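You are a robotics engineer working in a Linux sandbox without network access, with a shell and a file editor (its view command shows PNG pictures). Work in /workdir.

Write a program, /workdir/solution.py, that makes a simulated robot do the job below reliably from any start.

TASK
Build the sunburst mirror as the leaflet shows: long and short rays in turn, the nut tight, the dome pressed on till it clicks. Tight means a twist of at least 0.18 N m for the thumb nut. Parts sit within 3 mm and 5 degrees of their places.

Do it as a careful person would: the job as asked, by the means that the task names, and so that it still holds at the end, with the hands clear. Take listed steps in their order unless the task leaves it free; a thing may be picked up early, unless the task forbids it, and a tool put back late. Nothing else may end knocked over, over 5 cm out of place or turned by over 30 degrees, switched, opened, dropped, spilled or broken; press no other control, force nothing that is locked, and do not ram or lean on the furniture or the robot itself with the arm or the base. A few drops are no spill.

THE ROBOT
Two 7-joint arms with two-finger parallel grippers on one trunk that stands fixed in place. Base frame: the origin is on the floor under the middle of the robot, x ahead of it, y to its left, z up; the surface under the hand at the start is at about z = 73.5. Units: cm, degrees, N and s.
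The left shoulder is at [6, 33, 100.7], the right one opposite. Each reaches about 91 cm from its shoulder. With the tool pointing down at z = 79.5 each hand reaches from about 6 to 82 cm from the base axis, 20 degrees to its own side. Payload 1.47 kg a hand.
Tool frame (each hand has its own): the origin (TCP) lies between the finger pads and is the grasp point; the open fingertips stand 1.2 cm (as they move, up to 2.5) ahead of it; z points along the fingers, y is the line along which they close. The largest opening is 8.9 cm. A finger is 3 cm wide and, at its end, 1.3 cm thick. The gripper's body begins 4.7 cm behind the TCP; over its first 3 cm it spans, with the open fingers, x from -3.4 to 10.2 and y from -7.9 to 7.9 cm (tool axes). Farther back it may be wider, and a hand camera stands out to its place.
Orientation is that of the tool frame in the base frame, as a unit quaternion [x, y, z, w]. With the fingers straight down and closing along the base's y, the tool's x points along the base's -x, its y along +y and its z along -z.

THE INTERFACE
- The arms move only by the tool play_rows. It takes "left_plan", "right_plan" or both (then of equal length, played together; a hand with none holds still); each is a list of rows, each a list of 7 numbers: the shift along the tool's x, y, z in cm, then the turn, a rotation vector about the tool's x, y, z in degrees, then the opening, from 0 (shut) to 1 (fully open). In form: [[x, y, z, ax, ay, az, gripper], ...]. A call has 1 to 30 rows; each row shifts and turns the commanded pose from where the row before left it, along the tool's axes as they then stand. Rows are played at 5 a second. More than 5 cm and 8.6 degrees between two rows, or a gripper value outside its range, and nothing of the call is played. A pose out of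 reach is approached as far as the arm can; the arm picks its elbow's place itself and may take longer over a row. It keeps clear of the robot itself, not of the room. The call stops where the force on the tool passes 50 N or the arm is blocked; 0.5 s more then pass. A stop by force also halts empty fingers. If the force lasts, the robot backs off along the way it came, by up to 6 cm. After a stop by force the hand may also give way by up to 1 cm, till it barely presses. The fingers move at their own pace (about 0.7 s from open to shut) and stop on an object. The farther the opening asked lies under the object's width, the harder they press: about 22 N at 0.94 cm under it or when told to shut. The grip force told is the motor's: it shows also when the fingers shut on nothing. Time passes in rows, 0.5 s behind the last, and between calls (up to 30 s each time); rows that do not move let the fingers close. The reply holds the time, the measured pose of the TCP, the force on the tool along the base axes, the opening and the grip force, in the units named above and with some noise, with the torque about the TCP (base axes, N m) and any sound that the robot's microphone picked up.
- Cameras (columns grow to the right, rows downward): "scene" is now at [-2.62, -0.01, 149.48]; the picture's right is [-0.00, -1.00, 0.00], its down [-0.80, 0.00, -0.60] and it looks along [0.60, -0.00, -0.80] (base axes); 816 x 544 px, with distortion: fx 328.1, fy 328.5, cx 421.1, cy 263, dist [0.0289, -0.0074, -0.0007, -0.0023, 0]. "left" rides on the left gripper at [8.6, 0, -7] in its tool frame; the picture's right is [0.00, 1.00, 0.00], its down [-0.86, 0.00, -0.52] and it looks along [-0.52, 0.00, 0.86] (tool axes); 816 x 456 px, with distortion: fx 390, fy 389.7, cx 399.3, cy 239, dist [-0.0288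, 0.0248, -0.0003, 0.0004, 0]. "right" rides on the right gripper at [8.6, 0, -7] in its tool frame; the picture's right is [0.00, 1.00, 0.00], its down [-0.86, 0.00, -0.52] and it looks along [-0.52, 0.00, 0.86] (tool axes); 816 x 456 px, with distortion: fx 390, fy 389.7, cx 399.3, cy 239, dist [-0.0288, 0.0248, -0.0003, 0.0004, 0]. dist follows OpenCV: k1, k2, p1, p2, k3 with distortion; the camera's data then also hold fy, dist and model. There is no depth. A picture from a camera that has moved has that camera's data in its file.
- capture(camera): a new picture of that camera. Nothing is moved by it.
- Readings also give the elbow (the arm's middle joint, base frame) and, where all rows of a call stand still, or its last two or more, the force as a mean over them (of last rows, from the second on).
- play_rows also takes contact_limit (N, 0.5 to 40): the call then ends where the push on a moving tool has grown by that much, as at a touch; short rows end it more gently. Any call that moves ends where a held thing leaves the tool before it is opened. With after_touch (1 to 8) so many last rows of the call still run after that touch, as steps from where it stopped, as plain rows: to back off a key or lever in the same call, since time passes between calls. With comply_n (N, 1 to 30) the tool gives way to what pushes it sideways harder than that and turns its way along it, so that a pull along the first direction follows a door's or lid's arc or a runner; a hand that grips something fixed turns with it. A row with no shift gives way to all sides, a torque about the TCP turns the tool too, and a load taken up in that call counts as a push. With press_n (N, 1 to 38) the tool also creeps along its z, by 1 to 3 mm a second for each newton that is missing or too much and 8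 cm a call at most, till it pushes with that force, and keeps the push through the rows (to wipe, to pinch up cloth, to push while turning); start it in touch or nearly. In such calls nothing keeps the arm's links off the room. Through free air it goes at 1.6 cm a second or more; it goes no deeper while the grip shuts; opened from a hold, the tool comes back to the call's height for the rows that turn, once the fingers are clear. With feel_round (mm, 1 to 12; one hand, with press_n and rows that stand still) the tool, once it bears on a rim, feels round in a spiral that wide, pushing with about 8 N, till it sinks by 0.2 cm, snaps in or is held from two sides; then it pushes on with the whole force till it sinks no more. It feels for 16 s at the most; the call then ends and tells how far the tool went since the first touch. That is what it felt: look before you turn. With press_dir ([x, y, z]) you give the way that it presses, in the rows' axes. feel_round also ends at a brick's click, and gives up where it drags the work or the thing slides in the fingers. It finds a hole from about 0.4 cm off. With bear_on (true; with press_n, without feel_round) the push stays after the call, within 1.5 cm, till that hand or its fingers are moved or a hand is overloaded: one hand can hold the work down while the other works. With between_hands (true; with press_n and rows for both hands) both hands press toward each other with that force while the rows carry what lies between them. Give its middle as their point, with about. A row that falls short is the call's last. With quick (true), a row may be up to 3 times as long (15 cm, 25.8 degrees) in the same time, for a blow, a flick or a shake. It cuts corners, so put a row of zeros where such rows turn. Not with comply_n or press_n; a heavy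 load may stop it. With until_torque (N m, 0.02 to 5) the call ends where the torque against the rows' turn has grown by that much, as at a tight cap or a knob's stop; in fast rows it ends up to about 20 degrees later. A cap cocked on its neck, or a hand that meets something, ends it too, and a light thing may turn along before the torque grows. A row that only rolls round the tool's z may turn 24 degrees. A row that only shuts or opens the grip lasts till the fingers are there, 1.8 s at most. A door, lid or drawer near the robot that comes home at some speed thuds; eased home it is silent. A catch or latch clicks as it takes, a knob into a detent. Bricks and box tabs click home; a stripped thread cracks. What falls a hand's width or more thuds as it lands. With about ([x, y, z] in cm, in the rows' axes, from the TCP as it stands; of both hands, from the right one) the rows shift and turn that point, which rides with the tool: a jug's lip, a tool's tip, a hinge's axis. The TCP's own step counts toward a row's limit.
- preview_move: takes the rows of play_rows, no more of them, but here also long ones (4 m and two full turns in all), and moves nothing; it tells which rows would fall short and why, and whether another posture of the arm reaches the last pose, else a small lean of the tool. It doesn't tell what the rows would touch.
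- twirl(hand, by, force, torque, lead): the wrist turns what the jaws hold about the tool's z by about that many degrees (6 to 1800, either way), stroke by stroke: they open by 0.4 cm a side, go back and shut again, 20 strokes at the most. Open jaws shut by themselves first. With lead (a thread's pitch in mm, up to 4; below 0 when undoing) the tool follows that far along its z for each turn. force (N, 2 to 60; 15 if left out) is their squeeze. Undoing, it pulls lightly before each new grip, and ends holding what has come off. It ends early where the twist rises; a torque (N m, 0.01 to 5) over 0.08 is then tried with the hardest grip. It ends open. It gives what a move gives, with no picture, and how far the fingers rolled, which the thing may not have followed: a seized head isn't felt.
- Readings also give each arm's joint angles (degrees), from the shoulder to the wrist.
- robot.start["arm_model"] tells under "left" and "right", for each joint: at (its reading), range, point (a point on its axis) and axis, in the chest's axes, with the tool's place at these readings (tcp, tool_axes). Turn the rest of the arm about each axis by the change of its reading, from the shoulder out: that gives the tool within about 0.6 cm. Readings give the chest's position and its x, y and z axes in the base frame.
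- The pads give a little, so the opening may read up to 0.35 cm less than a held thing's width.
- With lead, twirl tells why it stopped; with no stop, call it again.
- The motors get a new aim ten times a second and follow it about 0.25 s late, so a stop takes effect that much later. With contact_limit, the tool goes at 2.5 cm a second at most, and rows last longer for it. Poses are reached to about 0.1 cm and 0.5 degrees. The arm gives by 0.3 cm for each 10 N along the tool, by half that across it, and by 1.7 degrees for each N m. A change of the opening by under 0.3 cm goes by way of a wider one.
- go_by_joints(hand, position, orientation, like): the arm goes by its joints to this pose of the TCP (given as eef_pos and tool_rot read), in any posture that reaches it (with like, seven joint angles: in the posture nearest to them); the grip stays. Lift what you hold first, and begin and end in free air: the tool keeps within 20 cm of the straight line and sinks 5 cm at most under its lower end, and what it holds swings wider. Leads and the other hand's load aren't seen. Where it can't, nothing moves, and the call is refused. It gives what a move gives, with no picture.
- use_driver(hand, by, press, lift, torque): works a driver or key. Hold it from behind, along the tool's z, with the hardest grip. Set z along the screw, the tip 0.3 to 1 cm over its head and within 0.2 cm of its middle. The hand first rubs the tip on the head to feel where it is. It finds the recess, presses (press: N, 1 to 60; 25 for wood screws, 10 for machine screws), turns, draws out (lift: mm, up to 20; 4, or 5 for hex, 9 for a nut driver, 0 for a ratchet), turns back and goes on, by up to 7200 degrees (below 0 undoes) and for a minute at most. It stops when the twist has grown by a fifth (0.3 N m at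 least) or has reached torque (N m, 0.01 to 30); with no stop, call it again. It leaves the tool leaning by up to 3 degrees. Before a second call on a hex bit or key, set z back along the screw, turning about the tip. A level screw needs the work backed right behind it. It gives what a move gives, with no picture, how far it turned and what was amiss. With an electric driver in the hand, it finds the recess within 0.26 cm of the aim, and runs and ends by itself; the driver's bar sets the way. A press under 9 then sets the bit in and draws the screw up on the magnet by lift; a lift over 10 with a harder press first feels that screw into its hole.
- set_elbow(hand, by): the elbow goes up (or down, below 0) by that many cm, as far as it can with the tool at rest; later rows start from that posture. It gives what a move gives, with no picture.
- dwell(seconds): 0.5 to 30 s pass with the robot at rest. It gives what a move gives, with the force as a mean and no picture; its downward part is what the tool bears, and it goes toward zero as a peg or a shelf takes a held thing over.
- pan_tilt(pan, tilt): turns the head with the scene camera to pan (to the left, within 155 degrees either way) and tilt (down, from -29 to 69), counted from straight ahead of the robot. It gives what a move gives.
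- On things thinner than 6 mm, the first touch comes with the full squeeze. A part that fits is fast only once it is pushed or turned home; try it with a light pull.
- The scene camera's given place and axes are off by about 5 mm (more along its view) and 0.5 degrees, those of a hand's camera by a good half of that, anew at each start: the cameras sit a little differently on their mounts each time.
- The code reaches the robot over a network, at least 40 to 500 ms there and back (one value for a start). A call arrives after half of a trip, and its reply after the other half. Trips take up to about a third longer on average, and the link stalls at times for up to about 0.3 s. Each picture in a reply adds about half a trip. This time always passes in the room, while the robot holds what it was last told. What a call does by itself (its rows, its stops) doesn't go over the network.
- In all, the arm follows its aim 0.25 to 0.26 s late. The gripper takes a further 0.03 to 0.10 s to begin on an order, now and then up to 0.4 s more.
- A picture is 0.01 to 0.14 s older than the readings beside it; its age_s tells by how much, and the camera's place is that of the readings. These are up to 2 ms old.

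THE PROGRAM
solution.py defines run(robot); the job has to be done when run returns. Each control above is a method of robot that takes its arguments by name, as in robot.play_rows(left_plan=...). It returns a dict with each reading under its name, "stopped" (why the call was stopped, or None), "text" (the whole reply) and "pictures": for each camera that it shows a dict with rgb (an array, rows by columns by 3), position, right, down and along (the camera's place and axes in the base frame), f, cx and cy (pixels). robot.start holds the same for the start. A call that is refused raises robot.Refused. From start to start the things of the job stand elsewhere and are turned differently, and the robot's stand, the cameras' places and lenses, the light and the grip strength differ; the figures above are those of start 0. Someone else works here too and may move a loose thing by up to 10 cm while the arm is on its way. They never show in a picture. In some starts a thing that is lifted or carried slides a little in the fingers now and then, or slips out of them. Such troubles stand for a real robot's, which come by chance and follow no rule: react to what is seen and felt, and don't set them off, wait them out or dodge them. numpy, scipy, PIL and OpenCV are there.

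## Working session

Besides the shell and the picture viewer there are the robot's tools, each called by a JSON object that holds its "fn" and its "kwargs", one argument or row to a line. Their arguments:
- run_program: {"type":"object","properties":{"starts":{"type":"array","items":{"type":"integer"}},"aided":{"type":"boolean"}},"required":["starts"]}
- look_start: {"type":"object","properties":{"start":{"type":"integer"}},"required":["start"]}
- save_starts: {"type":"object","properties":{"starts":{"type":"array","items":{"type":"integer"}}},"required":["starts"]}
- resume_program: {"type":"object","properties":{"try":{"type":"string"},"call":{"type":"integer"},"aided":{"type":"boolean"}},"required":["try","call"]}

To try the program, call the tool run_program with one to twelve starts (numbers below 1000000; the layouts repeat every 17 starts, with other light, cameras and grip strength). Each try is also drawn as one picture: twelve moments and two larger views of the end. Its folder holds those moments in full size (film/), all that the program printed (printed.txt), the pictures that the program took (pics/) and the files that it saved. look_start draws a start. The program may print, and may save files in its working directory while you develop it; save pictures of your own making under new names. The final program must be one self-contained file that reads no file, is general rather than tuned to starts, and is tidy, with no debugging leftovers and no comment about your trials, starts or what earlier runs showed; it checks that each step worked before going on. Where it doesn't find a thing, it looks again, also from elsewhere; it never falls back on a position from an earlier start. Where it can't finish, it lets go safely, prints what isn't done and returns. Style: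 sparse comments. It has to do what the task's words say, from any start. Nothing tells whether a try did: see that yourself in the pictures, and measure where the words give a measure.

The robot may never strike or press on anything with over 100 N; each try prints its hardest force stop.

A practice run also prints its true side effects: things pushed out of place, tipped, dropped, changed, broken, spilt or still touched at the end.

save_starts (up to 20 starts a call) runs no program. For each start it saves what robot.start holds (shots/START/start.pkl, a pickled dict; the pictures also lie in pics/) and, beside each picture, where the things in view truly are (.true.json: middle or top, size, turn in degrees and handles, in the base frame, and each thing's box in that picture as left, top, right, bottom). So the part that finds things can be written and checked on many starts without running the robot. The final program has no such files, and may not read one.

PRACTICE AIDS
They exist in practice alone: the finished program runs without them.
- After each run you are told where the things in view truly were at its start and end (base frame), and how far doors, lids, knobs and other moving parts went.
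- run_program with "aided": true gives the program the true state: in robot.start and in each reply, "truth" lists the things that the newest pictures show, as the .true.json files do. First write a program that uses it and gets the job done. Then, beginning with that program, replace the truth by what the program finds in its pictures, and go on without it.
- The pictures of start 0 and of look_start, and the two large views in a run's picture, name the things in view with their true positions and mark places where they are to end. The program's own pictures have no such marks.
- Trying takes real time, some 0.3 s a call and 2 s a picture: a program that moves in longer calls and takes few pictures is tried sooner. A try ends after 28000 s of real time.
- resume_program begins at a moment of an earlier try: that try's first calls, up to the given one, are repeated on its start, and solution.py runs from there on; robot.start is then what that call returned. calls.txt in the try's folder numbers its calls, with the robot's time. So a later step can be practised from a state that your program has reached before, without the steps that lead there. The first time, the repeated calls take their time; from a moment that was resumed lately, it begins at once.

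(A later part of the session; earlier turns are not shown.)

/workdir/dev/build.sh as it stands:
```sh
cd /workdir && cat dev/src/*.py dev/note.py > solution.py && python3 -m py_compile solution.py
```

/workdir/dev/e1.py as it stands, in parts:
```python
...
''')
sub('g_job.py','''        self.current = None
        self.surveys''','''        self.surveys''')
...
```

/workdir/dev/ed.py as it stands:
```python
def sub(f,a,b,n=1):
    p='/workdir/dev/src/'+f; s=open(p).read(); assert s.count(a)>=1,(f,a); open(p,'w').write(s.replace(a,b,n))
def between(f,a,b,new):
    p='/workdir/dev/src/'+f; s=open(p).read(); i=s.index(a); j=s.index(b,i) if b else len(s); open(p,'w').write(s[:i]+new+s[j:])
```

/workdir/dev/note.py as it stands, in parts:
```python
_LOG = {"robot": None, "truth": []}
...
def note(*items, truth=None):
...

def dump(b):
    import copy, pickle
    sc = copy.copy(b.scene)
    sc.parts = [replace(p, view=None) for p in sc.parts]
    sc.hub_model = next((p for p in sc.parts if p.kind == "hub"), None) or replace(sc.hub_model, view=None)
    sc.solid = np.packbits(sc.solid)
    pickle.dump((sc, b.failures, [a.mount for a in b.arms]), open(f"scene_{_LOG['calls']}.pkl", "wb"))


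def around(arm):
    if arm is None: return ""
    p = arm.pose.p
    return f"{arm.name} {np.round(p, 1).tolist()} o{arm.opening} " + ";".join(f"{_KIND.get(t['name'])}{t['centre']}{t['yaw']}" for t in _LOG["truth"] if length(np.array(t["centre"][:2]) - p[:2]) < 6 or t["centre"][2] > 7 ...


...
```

{"fn": "run_program", "kwargs": {
  "starts": [24,35,36,37,38,39,40,43,45,47,48,50],
  "aided": true
}}

```text
start 24: the program ran to its end; ended at 1307 s after 596 calls; force stops 0; side effects: none; picture: runs/027_start24/film.png
truly, at the start (base frame, cm): slotted mirror hub middle [44.4, 19.3, 74.9], turned 94.0 degrees; long gold ray middle [52.8, 60.9, 74.2], turned -169.0 degrees; short silver ray middle [56.4, 20.6, 74.2], turned -53.0 degrees; long gold ray middle [35.3, 34.1, 74.2], turned 18.0 degrees; short silver ray middle [37.5, -22.0, 74.2], turned -118.0 degrees; long gold ray middle [32.1, 23.7, 74.2], turned 74.0 degrees; short silver ray middle [30.1, -17.5, 74.2], turned 74.0 degrees; long gold ray middle [55.6, 32.3, 74.2], turned -125.0 degrees; short silver ray middle [42.3, 0.3, 74.2], turned -171.0 degrees; long gold ray middle [53.2, 44.7, 74.2], turned 7.0 degrees; short silver ray middle [37.9, 6.5, 74.2], turned -2.0 degrees; long gold ray middle [51.3, 50.9, 74.2], turned 173.0 degrees; short silver ray middle [55.4, -10.3, 74.2], turned 112.0 degrees; round mirror bezel middle [35.5, 53.6, 74.2], turned 103.0 degrees; thumb nut middle [50.6, -25.9, 74.1], turned -155.0 degrees; mirror dome middle [55.1, 5.5, 74.6], turned 111.0 degrees
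truly, at the end (base frame, cm): slotted mirror hub middle [42.0, 15.1, 74.9], turned 90.0 degrees; long gold ray middle [49.4, 10.9, 74.2], turned -29.0 degrees; short silver ray middle [38.5, 21.1, 74.2], turned 121.0 degrees; long gold ray middle [49.4, 19.5, 74.2], turned 32.0 degrees; short silver ray middle [49.0, 15.2, 74.2], turned 1.0 degrees; long gold ray middle [34.6, 19.3, 74.2], turned 151.0 degrees; short silver ray middle [38.6, 9.1, 74.2], turned -119.0 degrees; long gold ray middle [41.9, 23.7, 74.2], turned 92.0 degrees; short silver ray middle [35.1, 15.1, 74.2], turned -179.0 degrees; long gold ray middle [42.1, 6.5, 74.2], turned -89.0 degrees; short silver ray middle [45.5, 9.1, 74.2], turned -60.0 degrees; long gold ray middle [34.7, 10.7, 74.2], turned -149.0 degrees; short silver ray middle [45.4, 21.1, 74.2], turned 61.0 degrees; round mirror bezel middle [42.0, 15.1, 75.6], turned 41.0 degrees; mirror dome middle [42.0, 15.1, 76.6], turned 54.0 degrees; silver mirror tile middle [32.8, -43.1, 74.2], turned 86.0 degrees

start 35: the program ran to its end; ended at 1229 s after 559 calls; force stops 0; side effects: none; picture: runs/027_start35/film.png
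truly, at the start (base frame, cm): slotted mirror hub middle [55.1, 4.8, 74.9], turned -101.0 degrees; long gold ray middle [66.0, 1.9, 74.2], turned 98.0 degrees; short silver ray middle [58.1, -21.5, 74.2], turned 58.0 degrees; long gold ray middle [49.0, 23.5, 74.2], turned -85.0 degrees; short silver ray middle [48.3, -30.4, 74.2], turned 129.0 degrees; long gold ray middle [56.2, 35.1, 74.2], turned -4.0 degrees; short silver ray middle [62.6, -45.0, 74.2], turned 127.0 degrees; long gold ray middle [81.8, 16.2, 74.2], turned 109.0 degrees; short silver ray middle [72.6, 10.6, 74.2], turned 67.0 degrees; long gold ray middle [62.8, 20.1, 74.2], turned -178.0 degrees; short silver ray middle [56.5, -36.1, 74.2], turned 98.0 degrees; long gold ray middle [70.6, 33.1, 74.2], turned 178.0 degrees; short silver ray middle [67.4, -11.9, 74.2], turned -124.0 degrees; round mirror bezel middle [51.6, 44.5, 74.2], turned -166.0 degrees; thumb nut middle [45.7, -43.3, 74.1], turned -23.0 degrees; mirror dome middle [67.1, -29.1, 74.6], turned 20.0 degrees
truly, at the end (base frame, cm): slotted mirror hub middle [54.7, 3.2, 74.9], turned -105.0 degrees; long gold ray middle [46.4, 0.8, 74.2], turned -164.0 degrees; short silver ray middle [56.5, -3.6, 74.2], turned -74.0 degrees; long gold ray middle [48.5, 9.1, 74.2], turned 136.0 degrees; short silver ray middle [47.9, 4.9, 74.2], turned 166.0 degrees; long gold ray middle [62.9, 5.5, 74.2], turned 16.0 degrees; short silver ray middle [59.5, 8.1, 74.2], turned 45.0 degrees; long gold ray middle [60.8, -2.9, 74.2], turned -44.0 degrees; short silver ray middle [52.8, 9.8, 74.2], turned 106.0 degrees; long gold ray middle [56.8, 11.4, 74.2], turned 75.0 degrees; short silver ray middle [61.4, 1.4, 74.2], turned -14.0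 degrees; long gold ray middle [52.6, -5.2, 74.2], turned -104.0 degrees; short silver ray middle [49.8, -1.8, 74.2], turned -135.0 degrees; round mirror bezel middle [54.7, 3.1, 75.6], turned 144.0 degrees; mirror dome middle [54.7, 3.2, 76.6], turned 57.0 degrees; black mirror tile middle [47.8, -49.8, 74.2], turned 80.0 degrees

start 36: the program crashed; ended at 715 s after 323 calls; force stops 0; side effects: none; picture: runs/027_start36/film.png
truly, at the start (base frame, cm): slotted mirror hub middle [50.1, 0.9, 74.9], turned 168.0 degrees; long gold ray middle [34.4, -3.4, 74.2], turned -134.0 degrees; short silver ray middle [66.3, -3.2, 74.2], turned -14.0 degrees; long gold ray middle [37.5, 39.7, 74.2], turned 75.0 degrees; short silver ray middle [62.1, -14.4, 74.2], turned -86.0 degrees; long gold ray middle [41.6, 23.1, 74.2], turned -91.0 degrees; short silver ray middle [32.5, -40.6, 74.2], turned -152.0 degrees; long gold ray middle [70.3, 4.9, 74.2], turned -22.0 degrees; short silver ray middle [54.3, -17.1, 74.2], turned 106.0 degrees; long gold ray middle [66.3, 15.4, 74.2], turned -32.0 degrees; short silver ray middle [46.2, -27.5, 74.2], turned -162.0 degrees; long gold ray middle [37.1, 8.2, 74.2], turned 52.0 degrees; short silver ray middle [61.8, -28.5, 74.2], turned -63.0 degrees; round mirror bezel middle [53.0, 34.2, 74.2], turned -12.0 degrees; thumb nut middle [46.3, -44.5, 74.1], turned -173.0 degrees; mirror dome middle [42.7, -18.5, 74.6], turned 147.0 degrees
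truly, at the end (base frame, cm): slotted mirror hub middle [50.3, 1.4, 74.9], turned 167.0 degrees; long gold ray middle [42.1, -1.2, 74.2], turned -162.0 degrees; short silver ray middle [57.0, -0.2, 74.2], turned -12.0 degrees; long gold ray middle [56.6, -4.4, 74.2], turned -43.0 degrees; short silver ray middle [52.3, -5.2, 74.2], turned -73.0 degrees; long gold ray middle [48.4, -7.0, 74.2], turned -102.0 degrees; short silver ray middle [48.2, 8.0, 74.2], turned 108.0 degrees; long gold ray middle [58.5, 3.9, 74.2], turned 17.0 degrees; short silver ray middle [43.5, 2.9, 74.2], turned 167.0 degrees; long gold ray middle [52.1, 9.7, 74.2], turned 78.0 degrees; short silver ray middle [45.6, -3.8, 74.2], turned -133.0 degrees; long gold ray middle [44.0, 7.2, 74.2], turned 138.0 degrees; short silver ray middle [61.8, -28.5, 74.2], turned -63.0 degrees; round mirror bezel middle [53.0, 34.2, 74.2], turned -12.0 degrees; thumb nut middle [46.3, -44.5, 74.1], turned -173.0 degrees; mirror dome middle [42.7, -18.5, 74.6], turned 147.0 degrees
Traceback (most recent call last):
  File "solution.py", line 1887, in build
    self.step()
    ~~~~~~~~~^^
  File "solution.py", line 1834, in step
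    self.add_ray("long" if list(hub.slots.values()).count("long") < 6 else "short")
    ~~~~~~~~~~~~^^^^^^^^^^^^^^^^^^^^^^^^^^^^^^^^^^^^^^^^^^^^^^^^^^^^^^^^^^^^^^^^^^^
  File "solution.py", line 1577, in add_ray
    return self.set_aside(blockers or rays, hub.xy, shared=not blockers)
           ~~~~~~~~~~~~~~^^^^^^^^^^^^^^^^^^^^^^^^^^^^^^^^^^^^^^^^^^^^^^^
  File "solution.py", line 1486, in set_aside
    self.pick(grip, part)
    ~~~~~~~~~^^^^^^^^^^^^
  File "solution.py", line 1371, in pick
    raise Trouble(f"no room for the fingers round the {part.kind}")
<run_path>.Trouble: no room for the fingers round the short

During handling of the above exception, another exception occurred:

Traceback (most recent call last):
  File "solution.py", line 1972, in run
    _run(_Spy(robot))
    ~~~~^^^^^^^^^^^^^
  File "solution.py", line 1903, in run
    Builder(robot).build()
    ~~~~~~~~~~~~~~~~~~~~^^
  File "solution.py", line 1890, in build
    note("dump", dump(self))
                 ~~~~^^^^^^
  File "solution.py", line 1936, in dump
    pickle.dump((sc, b.failures, [a.mount for a in b.arms]), open(f"scene_{_LOG['calls']}.pkl", "wb"))
    ~~~~~~~~~~~^^^^^^^^^^^^^^^^^^^^^^^^^^^^^^^^^^^^^^^^^^^^^^^^^^^^^^^^^^^^^^^^^^^^^^^^^^^^^^^^^^^^^^^
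_pickle.PicklingError: Can't pickle <class '<run_path>.Scene'>: import of module '<run_path>' failed

start 37: the program ran to its end; ended at 1325 s after 650 calls; force stops 0; side effects: none; picture: runs/027_start37/film.png
truly, at the start (base frame, cm): slotted mirror hub middle [66.3, 16.1, 74.9], turned 87.0 degrees; long gold ray middle [51.5, 1.1, 74.2], turned 22.0 degrees; short silver ray middle [69.6, -11.5, 74.2], turned -123.0 degrees; long gold ray middle [79.6, 28.3, 74.2], turned 34.0 degrees; short silver ray middle [49.7, 14.6, 74.2], turned -117.0 degrees; long gold ray middle [47.1, 39.0, 74.2], turned 110.0 degrees; short silver ray middle [48.3, -22.3, 74.2], turned -173.0 degrees; long gold ray middle [66.9, 31.5, 74.2], turned 167.0 degrees; short silver ray middle [49.7, -15.4, 74.2], turned -42.0 degrees; short silver ray middle [68.1, 1.8, 74.2], turned 127.0 degrees; long gold ray middle [50.2, 28.7, 74.2], turned -23.0 degrees; short silver ray middle [60.9, -14.9, 74.2], turned -147.0 degrees; round mirror bezel middle [60.8, 53.1, 74.2], turned 143.0 degrees; thumb nut middle [50.0, -7.7, 74.1], turned 134.0 degrees; mirror dome middle [66.2, -27.7, 74.6], turned -160.0 degrees; black mirror tile middle [47.8, -39.8, 74.2], turned 80.0 degrees
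truly, at the end (base frame, cm): slotted mirror hub middle [54.5, 2.8, 74.9], turned 85.0 degrees; long gold ray middle [46.0, 3.3, 74.2], turned 177.0 degrees; short silver ray middle [60.8, 5.8, 74.2], turned 26.0 degrees; long gold ray middle [63.0, 2.1, 74.2], turned -4.0 degrees; short silver ray middle [48.7, 6.7, 74.2], turned 146.0 degrees; long gold ray middle [58.2, -5.0, 74.2], turned -65.0 degrees; short silver ray middle [60.3, -1.2, 74.2], turned -35.0 degrees; long gold ray middle [50.8, 10.5, 74.2], turned 116.0 degrees; short silver ray middle [48.2, -0.2, 74.2], turned -155.0 degrees; long gold ray middle [49.6, -4.2, 74.2], turned -125.0 degrees; short silver ray middle [55.0, 9.7, 74.2], turned 86.0 degrees; long gold ray middle [59.3, 9.8, 74.2], turned 56.0 degrees; short silver ray middle [53.9, -4.2, 74.2], turned -95.0 degrees; round mirror bezel middle [54.5, 2.8, 75.6], turned 93.0 degrees; mirror dome middle [54.5, 2.8, 76.6], turned -124.0 degrees; silver mirror tile middle [47.8, -48.1, 74.2], turned 86.0 degrees

start 38: the program crashed; ended at 544 s after 202 calls; force stops 0; side effects: none; picture: runs/027_start38/film.png
truly, at the start (base frame, cm): slotted mirror hub middle [65.8, 11.2, 74.9], turned -87.0 degrees; long gold ray middle [76.8, 29.2, 74.2], turned -74.0 degrees; short silver ray middle [78.4, 15.9, 74.2], turned -99.0 degrees; long gold ray middle [68.8, 26.4, 74.2], turned 103.0 degrees; short silver ray middle [54.1, -2.0, 74.2], turned 95.0 degrees; long gold ray middle [64.9, 36.8, 74.2], turned 159.0 degrees; short silver ray middle [72.9, 0.2, 74.2], turned -158.0 degrees; long gold ray middle [53.9, 22.1, 74.2], turned 80.0 degrees; short silver ray middle [73.6, -14.5, 74.2], turned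 -85.0 degrees; long gold ray middle [62.7, 55.7, 74.2], turned 30.0 degrees; short silver ray middle [59.6, -4.5, 74.2], turned 58.0 degrees; long gold ray middle [50.4, 41.6, 74.2], turned 122.0 degrees; short silver ray middle [61.3, -20.0, 74.2], turned 16.0 degrees; round mirror bezel middle [77.2, 49.9, 74.2], turned -69.0 degrees; thumb nut middle [51.4, -16.1, 74.1], turned 22.0 degrees; mirror dome middle [69.9, -23.8, 74.6], turned -173.0 degrees
truly, at the end (base frame, cm): slotted mirror hub middle [57.3, -0.4, 74.9], turned -87.0 degrees; long gold ray middle [76.8, 29.2, 74.2], turned -74.0 degrees; short silver ray middle [78.4, 15.9, 74.2], turned -99.0 degrees; long gold ray middle [48.8, -0.7, 74.2], turned -178.0 degrees; short silver ray middle [57.1, -28.2, 74.2], turned 97.0 degrees; long gold ray middle [64.4, 44.3, 74.2], turned 160.0 degrees; short silver ray middle [66.7, -4.8, 74.2], turned -157.0 degrees; long gold ray middle [52.6, 6.8, 74.2], turned 123.0 degrees; short silver ray middle [73.6, -14.5, 74.2], turned -85.0 degrees; long gold ray middle [62.7, 55.7, 74.2], turned 30.0 degrees; short silver ray middle [52.7, -22.9, 74.2], turned 73.0 degrees; long gold ray middle [50.4, 41.6, 74.2], turned 122.0 degrees; short silver ray middle [61.3, -20.0, 74.2], turned 16.0 degrees; round mirror bezel middle [77.2, 49.9, 74.2], turned -69.0 degrees; thumb nut middle [51.4, -16.1, 74.1], turned 22.0 degrees; mirror dome middle [69.9, -23.8, 74.6], turned -173.0 degrees
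Traceback (most recent call last):
  File "solution.py", line 1887, in build
    self.step()
    ~~~~~~~~~^^
  File "solution.py", line 1834, in step
    self.add_ray("long" if list(hub.slots.values()).count("long") < 6 else "short")
    ~~~~~~~~~~~~^^^^^^^^^^^^^^^^^^^^^^^^^^^^^^^^^^^^^^^^^^^^^^^^^^^^^^^^^^^^^^^^^^^
  File "solution.py", line 1580, in add_ray
    self.pick(grip, ray)
    ~~~~~~~~~^^^^^^^^^^^
  File "solution.py", line 1386, in pick
    raise Trouble(f"the fingers missed the {part.kind}")
<run_path>.Trouble: the fingers missed the long

During handling of the above exception, another exception occurred:

Traceback (most recent call last):
  File "solution.py", line 1972, in run
    _run(_Spy(robot))
    ~~~~^^^^^^^^^^^^^
  File "solution.py", line 1903, in run
    Builder(robot).build()
    ~~~~~~~~~~~~~~~~~~~~^^
  File "solution.py", line 1890, in build
    note("dump", dump(self))
                 ~~~~^^^^^^
  File "solution.py", line 1936, in dump
    pickle.dump((sc, b.failures, [a.mount for a in b.arms]), open(f"scene_{_LOG['calls']}.pkl", "wb"))
    ~~~~~~~~~~~^^^^^^^^^^^^^^^^^^^^^^^^^^^^^^^^^^^^^^^^^^^^^^^^^^^^^^^^^^^^^^^^^^^^^^^^^^^^^^^^^^^^^^^
_pickle.PicklingError: Can't pickle <class '<run_path>.Scene'>: import of module '<run_path>' failed

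start 39: the program crashed; ended at 349 s after 152 calls; force stops 0; side effects: none; picture: runs/027_start39/film.png
truly, at the start (base frame, cm): slotted mirror hub middle [55.7, 5.2, 74.9], turned 84.0 degrees; long gold ray middle [38.4, -20.4, 74.2], turned -86.0 degrees; short silver ray middle [45.8, -4.6, 74.2], turned 88.0 degrees; long gold ray middle [32.1, 7.7, 74.2], turned 150.0 degrees; short silver ray middle [40.2, -35.3, 74.2], turned 24.0 degrees; long gold ray middle [38.7, 26.7, 74.2], turned 1.0 degrees; short silver ray middle [30.6, -25.8, 74.2], turned 88.0 degrees; long gold ray middle [49.2, 14.4, 74.2], turned -3.0 degrees; short silver ray middle [36.7, -6.8, 74.2], turned 90.0 degrees; long gold ray middle [52.7, 30.2, 74.2], turned -4.0 degrees; short silver ray middle [53.6, -16.9, 74.2], turned -49.0 degrees; long gold ray middle [51.2, 22.0, 74.2], turned 178.0 degrees; short silver ray middle [66.8, -47.7, 74.2], turned 166.0 degrees; round mirror bezel middle [34.1, 37.9, 74.2], turned 124.0 degrees; thumb nut middle [35.3, -47.9, 74.1], turned -118.0 degrees; mirror dome middle [50.9, -27.7, 74.6], turned -136.0 degrees
truly, at the end (base frame, cm): slotted mirror hub middle [46.6, 4.5, 74.9], turned 84.0 degrees; long gold ray middle [38.4, -20.4, 74.2], turned -86.0 degrees; short silver ray middle [31.3, -10.2, 74.2], turned 61.0 degrees; long gold ray middle [38.1, 5.5, 74.2], turned 173.0 degrees; short silver ray middle [40.2, -35.3, 74.2], turned 24.0 degrees; long gold ray middle [38.7, 26.7, 74.2], turned 1.0 degrees; short silver ray middle [30.6, -25.8, 74.2], turned 88.0 degrees; long gold ray middle [51.7, 11.4, 74.2], turned 54.0 degrees; short silver ray middle [36.7, -6.8, 74.2], turned 90.0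 degrees; long gold ray middle [52.7, 30.2, 74.2], turned -4.0 degrees; short silver ray middle [53.6, -16.9, 74.2], turned -49.0 degrees; long gold ray middle [60.3, 24.7, 74.2], turned -178.0 degrees; short silver ray middle [66.8, -47.7, 74.2], turned 166.0 degrees; round mirror bezel middle [34.1, 37.9, 74.2], turned 124.0 degrees; thumb nut middle [35.3, -47.9, 74.1], turned -118.0 degrees; mirror dome middle [50.9, -27.7, 74.6], turned -136.0 degrees
Traceback (most recent call last):
  File "solution.py", line 1887, in build
    self.step()
    ~~~~~~~~~^^
  File "solution.py", line 1834, in step
    self.add_ray("long" if list(hub.slots.values()).count("long") < 6 else "short")
    ~~~~~~~~~~~~^^^^^^^^^^^^^^^^^^^^^^^^^^^^^^^^^^^^^^^^^^^^^^^^^^^^^^^^^^^^^^^^^^^
  File "solution.py", line 1580, in add_ray
    self.pick(grip, ray)
    ~~~~~~~~~^^^^^^^^^^^
  File "solution.py", line 1386, in pick
    raise Trouble(f"the fingers missed the {part.kind}")
<run_path>.Trouble: the fingers missed the long

During handling of the above exception, another exception occurred:

Traceback (most recent call last):
  File "solution.py", line 1972, in run
    _run(_Spy(robot))
    ~~~~^^^^^^^^^^^^^
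  File "solution.py", line 1903, in run
    Builder(robot).build()
    ~~~~~~~~~~~~~~~~~~~~^^
  File "solution.py", line 1890, in build
    note("dump", dump(self))
                 ~~~~^^^^^^
  File "solution.py", line 1936, in dump
    pickle.dump((sc, b.failures, [a.mount for a in b.arms]), open(f"scene_{_LOG['calls']}.pkl", "wb"))
    ~~~~~~~~~~~^^^^^^^^^^^^^^^^^^^^^^^^^^^^^^^^^^^^^^^^^^^^^^^^^^^^^^^^^^^^^^^^^^^^^^^^^^^^^^^^^^^^^^^
_pickle.PicklingError: Can't pickle <class '<run_path>.Scene'>: import of module '<run_path>' failed

start 40: the program crashed; ended at 456 s after 184 calls; force stops 0; side effects: none; picture: runs/027_start40/film.png
truly, at the start (base frame, cm): slotted mirror hub middle [61.9, -1.7, 74.9], turned -83.0 degrees; long gold ray middle [48.2, 11.4, 74.2], turned 65.0 degrees; short silver ray middle [49.4, -11.3, 74.2], turned -90.0 degrees; long gold ray middle [53.9, 22.9, 74.2], turned -3.0 degrees; short silver ray middle [58.9, -17.2, 74.2], turned 53.0 degrees; long gold ray middle [50.5, 27.2, 74.2], turned 0.0 degrees; short silver ray middle [57.2, -35.5, 74.2], turned -128.0 degrees; long gold ray middle [73.6, 13.1, 74.2], turned 170.0 degrees; short silver ray middle [68.3, -19.0, 74.2], turned 11.0 degrees; long gold ray middle [66.1, 7.6, 74.2], turned 5.0 degrees; short silver ray middle [56.1, -25.7, 74.2], turned 5.0 degrees; long gold ray middle [67.5, 33.6, 74.2], turned 15.0 degrees; short silver ray middle [69.3, -44.7, 74.2], turned 110.0 degrees; round mirror bezel middle [52.8, 37.6, 74.2], turned 120.0 degrees; thumb nut middle [61.1, -53.1, 74.1], turned -75.0 degrees; mirror dome middle [46.7, -27.1, 74.6], turned -115.0 degrees
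truly, at the end (base frame, cm): slotted mirror hub middle [55.8, 0.4, 74.9], turned -84.0 degrees; long gold ray middle [50.6, 7.2, 74.2], turned 128.0 degrees; short silver ray middle [49.4, -11.3, 74.2], turned -90.0 degrees; long gold ray middle [48.7, 15.4, 74.2], turned -6.0 degrees; short silver ray middle [58.9, -17.2, 74.2], turned 53.0 degrees; long gold ray middle [50.5, 27.2, 74.2], turned 0.0 degrees; short silver ray middle [57.2, -35.5, 74.2], turned -128.0 degrees; long gold ray middle [47.2, -0.6, 74.2], turned -174.0 degrees; short silver ray middle [63.6, -20.6, 74.2], turned 11.0 degrees; long gold ray middle [59.1, 8.2, 74.2], turned 67.0 degrees; short silver ray middle [56.1, -25.7, 74.2], turned 5.0 degrees; short silver ray middle [69.3, -44.7, 74.2], turned 110.0 degrees; round mirror bezel middle [52.8, 37.6, 74.2], turned 120.0 degrees; thumb nut middle [61.1, -53.1, 74.1], turned -75.0 degrees; mirror dome middle [46.7, -27.1, 74.6], turned -115.0 degrees; black mirror tile middle [47.8, -54.8, 74.2], turned 80.0 degrees
Traceback (most recent call last):
  File "solution.py", line 1887, in build
    self.step()
    ~~~~~~~~~^^
  File "solution.py", line 1834, in step
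    self.add_ray("long" if list(hub.slots.values()).count("long") < 6 else "short")
    ~~~~~~~~~~~~^^^^^^^^^^^^^^^^^^^^^^^^^^^^^^^^^^^^^^^^^^^^^^^^^^^^^^^^^^^^^^^^^^^
  File "solution.py", line 1580, in add_ray
    self.pick(grip, ray)
    ~~~~~~~~~^^^^^^^^^^^
  File "solution.py", line 1386, in pick
    raise Trouble(f"the fingers missed the {part.kind}")
<run_path>.Trouble: the fingers missed the long

During handling of the above exception, another exception occurred:

Traceback (most recent call last):
  File "solution.py", line 1972, in run
    _run(_Spy(robot))
    ~~~~^^^^^^^^^^^^^
  File "solution.py", line 1903, in run
    Builder(robot).build()
    ~~~~~~~~~~~~~~~~~~~~^^
  File "solution.py", line 1890, in build
    note("dump", dump(self))
                 ~~~~^^^^^^
  File "solution.py", line 1936, in dump
    pickle.dump((sc, b.failures, [a.mount for a in b.arms]), open(f"scene_{_LOG['calls']}.pkl", "wb"))
    ~~~~~~~~~~~^^^^^^^^^^^^^^^^^^^^^^^^^^^^^^^^^^^^^^^^^^^^^^^^^^^^^^^^^^^^^^^^^^^^^^^^^^^^^^^^^^^^^^^
_pickle.PicklingError: Can't pickle <class '<run_path>.Scene'>: import of module '<run_path>' failed

start 43: the program ran to its end; ended at 1588 s after 709 calls; force stops 0; side effects: none; picture: runs/027_start43/film.png
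truly, at the start (base frame, cm): slotted mirror hub middle [59.8, 19.4, 74.9], turned 8.0 degrees; long gold ray middle [50.6, 33.5, 74.2], turned -168.0 degrees; short silver ray middle [51.6, 8.6, 74.2], turned 159.0 degrees; long gold ray middle [53.0, 41.1, 74.2], turned -20.0 degrees; short silver ray middle [45.0, -8.2, 74.2], turned -27.0 degrees; long gold ray middle [66.9, 44.9, 74.2], turned 136.0 degrees; short silver ray middle [56.1, -25.1, 74.2], turned -79.0 degrees; long gold ray middle [71.4, 35.4, 74.2], turned 12.0 degrees; short silver ray middle [57.6, -14.0, 74.2], turned -179.0 degrees; long gold ray middle [84.4, 40.3, 74.2], turned -72.0 degrees; short silver ray middle [69.8, 8.4, 74.2], turned -74.0 degrees; long gold ray middle [78.9, 17.2, 74.2], turned -89.0 degrees; short silver ray middle [65.8, -20.3, 74.2], turned -157.0 degrees; round mirror bezel middle [57.9, 57.2, 74.2], turned 169.0 degrees; thumb nut middle [55.9, -8.9, 74.1], turned -69.0 degrees; mirror dome middle [54.7, -2.2, 74.6], turned 8.0 degrees
truly, at the end (base frame, cm): slotted mirror hub middle [54.2, 2.4, 74.9], turned 11.0 degrees; long gold ray middle [52.4, 10.8, 74.2], turned 102.0 degrees; short silver ray middle [49.5, 7.6, 74.2], turned 132.0 degrees; long gold ray middle [60.5, 8.1, 74.2], turned 42.0 degrees; short silver ray middle [58.8, -2.8, 74.2], turned -49.0 degrees; long gold ray middle [46.1, 5.0, 74.2], turned 163.0 degrees; short silver ray middle [60.9, 3.8, 74.2], turned 12.0 degrees; long gold ray middle [62.3, -0.3, 74.2], turned -19.0 degrees; short silver ray middle [47.3, 1.0, 74.2], turned -168.0 degrees; long gold ray middle [55.8, -6.0, 74.2], turned -78.0 degrees; short silver ray middle [56.4, 9.0, 74.2], turned 72.0 degrees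; long gold ray middle [47.8, -3.3, 74.2], turned -138.0 degrees; short silver ray middle [51.9, -4.2, 74.2], turned -109.0 degrees; round mirror bezel middle [54.1, 2.4, 75.6], turned 109.0 degrees; mirror dome middle [54.2, 2.4, 76.6], turned 66.0 degrees; silver mirror tile middle [47.8, -48.1, 74.2], turned 86.0 degrees

start 45: the program crashed; ended at 351 s after 150 calls; force stops 0; side effects: none; picture: runs/027_start45/film.png
truly, at the start (base frame, cm): slotted mirror hub middle [42.5, 7.8, 74.9], turned -108.0 degrees; long gold ray middle [52.9, 44.2, 74.2], turned 95.0 degrees; short silver ray middle [44.6, -27.7, 74.2], turned 73.0 degrees; long gold ray middle [54.9, 20.2, 74.2], turned -24.0 degrees; short silver ray middle [57.9, -16.9, 74.2], turned -27.0 degrees; long gold ray middle [53.6, 2.7, 74.2], turned 77.0 degrees; short silver ray middle [39.5, -20.6, 74.2], turned -177.0 degrees; long gold ray middle [41.3, 27.3, 74.2], turned 68.0 degrees; short silver ray middle [40.9, -7.2, 74.2], turned 151.0 degrees; long gold ray middle [67.4, 26.7, 74.2], turned 45.0 degrees; short silver ray middle [60.2, -37.3, 74.2], turned -56.0 degrees; long gold ray middle [62.7, 46.7, 74.2], turned -102.0 degrees; short silver ray middle [36.8, -29.4, 74.2], turned -48.0 degrees; round mirror bezel middle [40.7, 41.6, 74.2], turned 159.0 degrees; thumb nut middle [64.1, -27.4, 74.1], turned 122.0 degrees; mirror dome middle [61.9, 7.6, 74.6], turned -82.0 degrees
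truly, at the end (base frame, cm): slotted mirror hub middle [42.8, 7.5, 74.9], turned -108.0 degrees; long gold ray middle [51.8, 34.4, 74.2], turned 97.0 degrees; short silver ray middle [44.6, -27.7, 74.2], turned 73.0 degrees; long gold ray middle [51.1, 9.3, 74.2], turned 13.0 degrees; short silver ray middle [57.9, -16.9, 74.2], turned -27.0 degrees; long gold ray middle [48.5, 1.1, 74.2], turned -48.0 degrees; short silver ray middle [39.5, -20.6, 74.2], turned -177.0 degrees; long gold ray middle [37.0, 13.8, 74.2], turned 132.0 degrees; short silver ray middle [40.9, -7.2, 74.2], turned 151.0 degrees; long gold ray middle [67.4, 26.7, 74.2], turned 45.0 degrees; short silver ray middle [60.2, -37.3, 74.2], turned -56.0 degrees; long gold ray middle [62.7, 46.7, 74.2], turned -102.0 degrees; short silver ray middle [36.8, -29.4, 74.2], turned -48.0 degrees; round mirror bezel middle [40.7, 41.6, 74.2], turned 159.0 degrees; thumb nut middle [64.1, -27.4, 74.1], turned 122.0 degrees; mirror dome middle [61.9, 7.6, 74.6], turned -82.0 degrees
Traceback (most recent call last):
  File "solution.py", line 1887, in build
    self.step()
    ~~~~~~~~~^^
  File "solution.py", line 1834, in step
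    self.add_ray("long" if list(hub.slots.values()).count("long") < 6 else "short")
    ~~~~~~~~~~~~^^^^^^^^^^^^^^^^^^^^^^^^^^^^^^^^^^^^^^^^^^^^^^^^^^^^^^^^^^^^^^^^^^^
  File "solution.py", line 1580, in add_ray
    self.pick(grip, ray)
    ~~~~~~~~~^^^^^^^^^^^
  File "solution.py", line 1386, in pick
    raise Trouble(f"the fingers missed the {part.kind}")
<run_path>.Trouble: the fingers missed the long

During handling of the above exception, another exception occurred:

Traceback (most recent call last):
  File "solution.py", line 1972, in run
    _run(_Spy(robot))
    ~~~~^^^^^^^^^^^^^
  File "solution.py", line 1903, in run
    Builder(robot).build()
    ~~~~~~~~~~~~~~~~~~~~^^
  File "solution.py", line 1890, in build
    note("dump", dump(self))
                 ~~~~^^^^^^
  File "solution.py", line 1936, in dump
    pickle.dump((sc, b.failures, [a.mount for a in b.arms]), open(f"scene_{_LOG['calls']}.pkl", "wb"))
    ~~~~~~~~~~~^^^^^^^^^^^^^^^^^^^^^^^^^^^^^^^^^^^^^^^^^^^^^^^^^^^^^^^^^^^^^^^^^^^^^^^^^^^^^^^^^^^^^^^
_pickle.PicklingError: Can't pickle <class '<run_path>.Scene'>: import of module '<run_path>' failed

start 47: the program crashed; ended at 364 s after 132 calls; force stops 0; side effects: none; picture: runs/027_start47/film.png
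truly, at the start (base frame, cm): slotted mirror hub middle [58.1, 3.9, 74.9], turned 127.0 degrees; long gold ray middle [49.9, 21.8, 74.2], turned 129.0 degrees; short silver ray middle [50.8, -26.1, 74.2], turned -57.0 degrees; long gold ray middle [44.3, 34.6, 74.2], turned -170.0 degrees; short silver ray middle [44.9, 9.4, 74.2], turned 97.0 degrees; long gold ray middle [50.0, 43.2, 74.2], turned -173.0 degrees; short silver ray middle [43.0, -36.8, 74.2], turned 166.0 degrees; long gold ray middle [60.8, 21.0, 74.2], turned 129.0 degrees; short silver ray middle [59.7, -32.8, 74.2], turned 150.0 degrees; long gold ray middle [69.1, 31.2, 74.2], turned 29.0 degrees; short silver ray middle [62.5, -11.9, 74.2], turned 81.0 degrees; long gold ray middle [69.0, 11.5, 74.2], turned -96.0 degrees; short silver ray middle [49.9, -8.3, 74.2], turned 12.0 degrees; round mirror bezel middle [67.0, 48.6, 74.2], turned -71.0 degrees; thumb nut middle [41.7, -20.0, 74.1], turned -3.0 degrees; mirror dome middle [56.8, -15.5, 74.6], turned -92.0 degrees
truly, at the end (base frame, cm): slotted mirror hub middle [53.9, 3.0, 74.9], turned 127.0 degrees; long gold ray middle [52.9, 7.9, 75.5], turned 89.0 degrees; short silver ray middle [50.8, -26.1, 74.2], turned -57.0 degrees; long gold ray middle [44.3, 34.6, 74.2], turned -170.0 degrees; short silver ray middle [44.9, 9.4, 74.2], turned 97.0 degrees; long gold ray middle [50.0, 43.2, 74.2], turned -173.0 degrees; short silver ray middle [43.0, -36.8, 74.2], turned 166.0 degrees; long gold ray middle [60.8, 21.0, 74.2], turned 129.0 degrees; short silver ray middle [59.7, -32.8, 74.2], turned 150.0 degrees; long gold ray middle [69.1, 31.2, 74.2], turned 29.0 degrees; short silver ray middle [62.5, -11.9, 74.2], turned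 81.0 degrees; long gold ray middle [56.2, 30.2, 74.2], turned 56.0 degrees; short silver ray middle [49.9, -8.3, 74.2], turned 12.0 degrees; round mirror bezel middle [67.0, 48.6, 74.2], turned -71.0 degrees; thumb nut middle [41.7, -20.0, 74.1], turned -3.0 degrees; mirror dome middle [56.8, -15.5, 74.6], turned -92.0 degrees
Traceback (most recent call last):
  File "solution.py", line 1887, in build
    self.step()
    ~~~~~~~~~^^
  File "solution.py", line 1834, in step
    self.add_ray("long" if list(hub.slots.values()).count("long") < 6 else "short")
    ~~~~~~~~~~~~^^^^^^^^^^^^^^^^^^^^^^^^^^^^^^^^^^^^^^^^^^^^^^^^^^^^^^^^^^^^^^^^^^^
  File "solution.py", line 1583, in add_ray
    seat = self.bring(arm, grip.pose_for(self.hub.seat(kind, slot)).yaw, 5.5).seat(kind, slot)
           ~~~~~~~~~~^^^^^^^^^^^^^^^^^^^^^^^^^^^^^^^^^^^^^^^^^^^^^^^^^^^^^^^^
  File "solution.py", line 1570, in bring
    return self.sight(arm, hub, Pose(at(hub.xy, TABLE + arm.grip.offset[2]), yaw), height)
           ~~~~~~~~~~^^^^^^^^^^^^^^^^^^^^^^^^^^^^^^^^^^^^^^^^^^^^^^^^^^^^^^^^^^^^^^^^^^^^^
  File "solution.py", line 1314, in sight
    view = self.look(arm, self.viewpoint(arm, pose, max(arm.gap, arm.opening), height + extra))
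  File "solution.py", line 1300, in look
    self.travel(arm, pose)
    ~~~~~~~~~~~^^^^^^^^^^^
  File "solution.py", line 1263, in travel
    arm.go(*self.way(arm, goal))
    ~~~~~~^^^^^^^^^^^^^^^^^^^^^^
  File "solution.py", line 213, in go
    raise Trouble(f"the {self.name} arm was {stopped}")
<run_path>.Trouble: the left arm was stopped in row 12 (left hand): the held thing left the tool; the commanded pose is now the measured one

During handling of the above exception, another exception occurred:

Traceback (most recent call last):
  File "solution.py", line 1972, in run
    _run(_Spy(robot))
    ~~~~^^^^^^^^^^^^^
  File "solution.py", line 1903, in run
    Builder(robot).build()
    ~~~~~~~~~~~~~~~~~~~~^^
  File "solution.py", line 1890, in build
    note("dump", dump(self))
                 ~~~~^^^^^^
  File "solution.py", line 1936, in dump
    pickle.dump((sc, b.failures, [a.mount for a in b.arms]), open(f"scene_{_LOG['calls']}.pkl", "wb"))
    ~~~~~~~~~~~^^^^^^^^^^^^^^^^^^^^^^^^^^^^^^^^^^^^^^^^^^^^^^^^^^^^^^^^^^^^^^^^^^^^^^^^^^^^^^^^^^^^^^^
_pickle.PicklingError: Can't pickle <class '<run_path>.Scene'>: import of module '<run_path>' failed

start 48: the program crashed; ended at 359 s after 157 calls; force stops 0; side effects: sun ray4 is still touched; picture: runs/027_start48/film.png
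truly, at the start (base frame, cm): slotted mirror hub middle [36.7, 9.8, 74.9], turned -12.0 degrees; long gold ray middle [38.5, 26.5, 74.2], turned -140.0 degrees; short silver ray middle [38.4, -3.1, 74.2], turned 20.0 degrees; long gold ray middle [60.2, 14.5, 74.2], turned 25.0 degrees; short silver ray middle [39.5, -16.8, 74.2], turned 85.0 degrees; long gold ray middle [29.7, 33.2, 74.2], turned 91.0 degrees; short silver ray middle [55.9, -6.9, 74.2], turned -15.0 degrees; long gold ray middle [49.0, 16.7, 74.2], turned -73.0 degrees; short silver ray middle [49.9, 7.8, 74.2], turned -16.0 degrees; long gold ray middle [67.6, 36.0, 74.2], turned 174.0 degrees; short silver ray middle [58.0, -29.1, 74.2], turned 36.0 degrees; long gold ray middle [64.3, 25.2, 74.2], turned 87.0 degrees; short silver ray middle [43.8, -28.8, 74.2], turned 160.0 degrees; round mirror bezel middle [39.0, 46.0, 74.2], turned 91.0 degrees; thumb nut middle [47.2, -1.5, 74.1], turned -59.0 degrees; mirror dome middle [32.5, -18.6, 74.6], turned -4.0 degrees
truly, at the end (base frame, cm): slotted mirror hub middle [39.2, 10.4, 74.9], turned -12.0 degrees; long gold ray middle [36.5, 18.5, 74.2], turned 109.0 degrees; short silver ray middle [38.4, -3.1, 74.2], turned 20.0 degrees; long gold ray middle [60.2, 14.5, 74.2], turned 25.0 degrees; short silver ray middle [39.5, -16.8, 74.2], turned 85.0 degrees; long gold ray middle [32.1, 28.5, 74.2], turned 90.0 degrees; short silver ray middle [55.9, -6.9, 74.2], turned -15.0 degrees; long gold ray middle [45.0, 16.7, 74.2], turned 47.0 degrees; short silver ray middle [56.7, 5.2, 74.2], turned -120.0 degrees; long gold ray middle [67.6, 36.0, 74.2], turned 174.0 degrees; short silver ray middle [58.0, -29.1, 74.2], turned 36.0 degrees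; long gold ray middle [64.3, 25.2, 74.2], turned 87.0 degrees; short silver ray middle [43.8, -28.8, 74.2], turned 160.0 degrees; round mirror bezel middle [39.0, 46.0, 74.2], turned 91.0 degrees; thumb nut middle [47.2, -1.5, 74.1], turned -59.0 degrees; mirror dome middle [32.5, -18.6, 74.6], turned -4.0 degrees
Traceback (most recent call last):
  File "solution.py", line 1887, in build
    self.step()
    ~~~~~~~~~^^
  File "solution.py", line 1834, in step
    self.add_ray("long" if list(hub.slots.values()).count("long") < 6 else "short")
    ~~~~~~~~~~~~^^^^^^^^^^^^^^^^^^^^^^^^^^^^^^^^^^^^^^^^^^^^^^^^^^^^^^^^^^^^^^^^^^^
  File "solution.py", line 1580, in add_ray
    self.pick(grip, ray)
    ~~~~~~~~~^^^^^^^^^^^
  File "solution.py", line 1380, in pick
    raise Trouble(f"the fingers met something above the {part.kind}")
<run_path>.Trouble: the fingers met something above the long

During handling of the above exception, another exception occurred:

Traceback (most recent call last):
  File "solution.py", line 1972, in run
    _run(_Spy(robot))
    ~~~~^^^^^^^^^^^^^
  File "solution.py", line 1903, in run
    Builder(robot).build()
    ~~~~~~~~~~~~~~~~~~~~^^
  File "solution.py", line 1890, in build
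    note("dump", dump(self))
                 ~~~~^^^^^^
  File "solution.py", line 1936, in dump
    pickle.dump((sc, b.failures, [a.mount for a in b.arms]), open(f"scene_{_LOG['calls']}.pkl", "wb"))
    ~~~~~~~~~~~^^^^^^^^^^^^^^^^^^^^^^^^^^^^^^^^^^^^^^^^^^^^^^^^^^^^^^^^^^^^^^^^^^^^^^^^^^^^^^^^^^^^^^^
_pickle.PicklingError: Can't pickle <class '<run_path>.Scene'>: import of module '<run_path>' failed

start 50: the program crashed; ended at 768 s after 307 calls; force stops 0; side effects: none; picture: runs/027_start50/film.png
truly, at the start (base frame, cm): slotted mirror hub middle [51.9, 9.5, 74.9], turned -6.0 degrees; long gold ray middle [48.4, 26.1, 74.2], turned -168.0 degrees; short silver ray middle [57.8, -12.1, 74.2], turned 150.0 degrees; long gold ray middle [62.6, 27.6, 74.2], turned -5.0 degrees; short silver ray middle [66.9, -7.4, 74.2], turned -75.0 degrees; long gold ray middle [41.4, 11.7, 74.2], turned 86.0 degrees; short silver ray middle [41.9, -1.8, 74.2], turned 105.0 degrees; long gold ray middle [67.2, 13.4, 74.2], turned 49.0 degrees; short silver ray middle [48.0, -39.6, 74.2], turned -94.0 degrees; long gold ray middle [69.7, 5.2, 74.2], turned 174.0 degrees; short silver ray middle [65.1, -34.3, 74.2], turned -65.0 degrees; long gold ray middle [53.5, 38.9, 74.2], turned -135.0 degrees; short silver ray middle [55.9, -23.0, 74.2], turned -179.0 degrees; round mirror bezel middle [68.7, 42.1, 74.2], turned -5.0 degrees; thumb nut middle [48.8, -3.2, 74.1], turned -141.0 degrees; mirror dome middle [48.8, -29.4, 74.6], turned -66.0 degrees
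truly, at the end (base frame, cm): slotted mirror hub middle [49.9, 7.2, 74.9], turned -6.0 degrees; long gold ray middle [46.3, 15.0, 74.2], turned 115.0 degrees; short silver ray middle [57.8, -12.1, 74.2], turned 150.0 degrees; long gold ray middle [58.3, 6.3, 74.2], turned -6.0 degrees; short silver ray middle [64.4, -6.7, 74.2], turned -76.0 degrees; long gold ray middle [54.9, 14.2, 74.2], turned 55.0 degrees; short silver ray middle [49.6, -14.3, 74.2], turned 74.0 degrees; long gold ray middle [53.2, -0.6, 74.2], turned -66.0 degrees; short silver ray middle [48.0, -39.6, 74.2], turned -94.0 degrees; long gold ray middle [70.9, 23.9, 74.2], turned -128.0 degrees; short silver ray middle [65.1, -34.3, 74.2], turned -65.0 degrees; long gold ray middle [41.4, 8.3, 74.2], turned 172.0 degrees; short silver ray middle [55.9, -23.0, 74.2], turned -179.0 degrees; round mirror bezel middle [68.7, 42.1, 74.2], turned -5.0 degrees; thumb nut middle [44.9, -11.0, 74.1], turned -51.0 degrees; mirror dome middle [48.8, -29.4, 74.6], turned -66.0 degrees
Traceback (most recent call last):
  File "solution.py", line 1887, in build
    self.step()
    ~~~~~~~~~^^
  File "solution.py", line 1834, in step
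    self.add_ray("long" if list(hub.slots.values()).count("long") < 6 else "short")
    ~~~~~~~~~~~~^^^^^^^^^^^^^^^^^^^^^^^^^^^^^^^^^^^^^^^^^^^^^^^^^^^^^^^^^^^^^^^^^^^
  File "solution.py", line 1580, in add_ray
    self.pick(grip, ray)
    ~~~~~~~~~^^^^^^^^^^^
  File "solution.py", line 1367, in pick
    part = self.sight(arm, part, pose, 7.0 if arm.calibrated else 10.0)
  File "solution.py", line 1319, in sight
    raise Trouble(f"the {part.kind} has been moved")
<run_path>.Trouble: the long has been moved

During handling of the above exception, another exception occurred:

Traceback (most recent call last):
  File "solution.py", line 1972, in run
    _run(_Spy(robot))
    ~~~~^^^^^^^^^^^^^
  File "solution.py", line 1903, in run
    Builder(robot).build()
    ~~~~~~~~~~~~~~~~~~~~^^
  File "solution.py", line 1890, in build
    note("dump", dump(self))
                 ~~~~^^^^^^
  File "solution.py", line 1936, in dump
    pickle.dump((sc, b.failures, [a.mount for a in b.arms]), open(f"scene_{_LOG['calls']}.pkl", "wb"))
    ~~~~~~~~~~~^^^^^^^^^^^^^^^^^^^^^^^^^^^^^^^^^^^^^^^^^^^^^^^^^^^^^^^^^^^^^^^^^^^^^^^^^^^^^^^^^^^^^^^
_pickle.PicklingError: Can't pickle <class '<run_path>.Scene'>: import of module '<run_path>' failed
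```

```bash
cd /workdir/dev; python3 - <<'EOF'
s=open('note.py').read()
i=s.index('def dump(b):'); j=s.index('def around(arm):')
s=s[:i]+'''def dump(b):
    import pickle
    try:
        sc = b.scene
        data = dict(parts=[dict(vars(p), view=None) for p in sc.parts], hub=dict(vars(sc.hub_model), view=None), solid=np.packbits(sc.solid),
                    bare=sc.bare, inside=sc.inside, failures=[(n, vars(p)) for n, p in b.failures], mounts=[a.mount for a in b.arms])
        pickle.dump(data, open(f"scene_{_LOG['calls']}.pkl", "wb"))
    except Exception as e:
        return repr(e)


'''+s[j:]
open('note.py','w').write(s)
import sys; sys.path.insert(0,'.')
from ed import *
sub('g_job.py','note("dump", dump(self))','note(dump(self) or "")')
EOF
sh build.sh; grep -h "mount" ../runs/027_start*/log.txt | awk '{print $1,$3,$NF}' | tr '\n' ';'
```

```text
43 left 5;56 right 5;548 stopped t0;564 stopped t0;569 stopped t0;43 left 5;56 right 5;507 stopped t0;524 stopped t0;531 stopped t0;43 left 5;56 right 5;pickle.dump((sc, [a.mount "wb"));43 left 5;97 right 5;596 stopped t0;614 stopped t0;621 stopped t0;43 left 5;122 right 5;pickle.dump((sc, [a.mount "wb"));43 left 5;56 right 5;pickle.dump((sc, [a.mount "wb"));43 left 5;56 right 5;pickle.dump((sc, [a.mount "wb"));43 left 5;148 right 5;656 stopped t0;674 stopped t0;678 stopped t0;43 left 5;56 right 5;pickle.dump((sc, [a.mount "wb"));43 left 5;56 right 5;pickle.dump((sc, [a.mount "wb"));43 left 5;56 right 5;pickle.dump((sc, [a.mount "wb"));43 left 5;56 right 5;pickle.dump((sc, [a.mount "wb"));
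```

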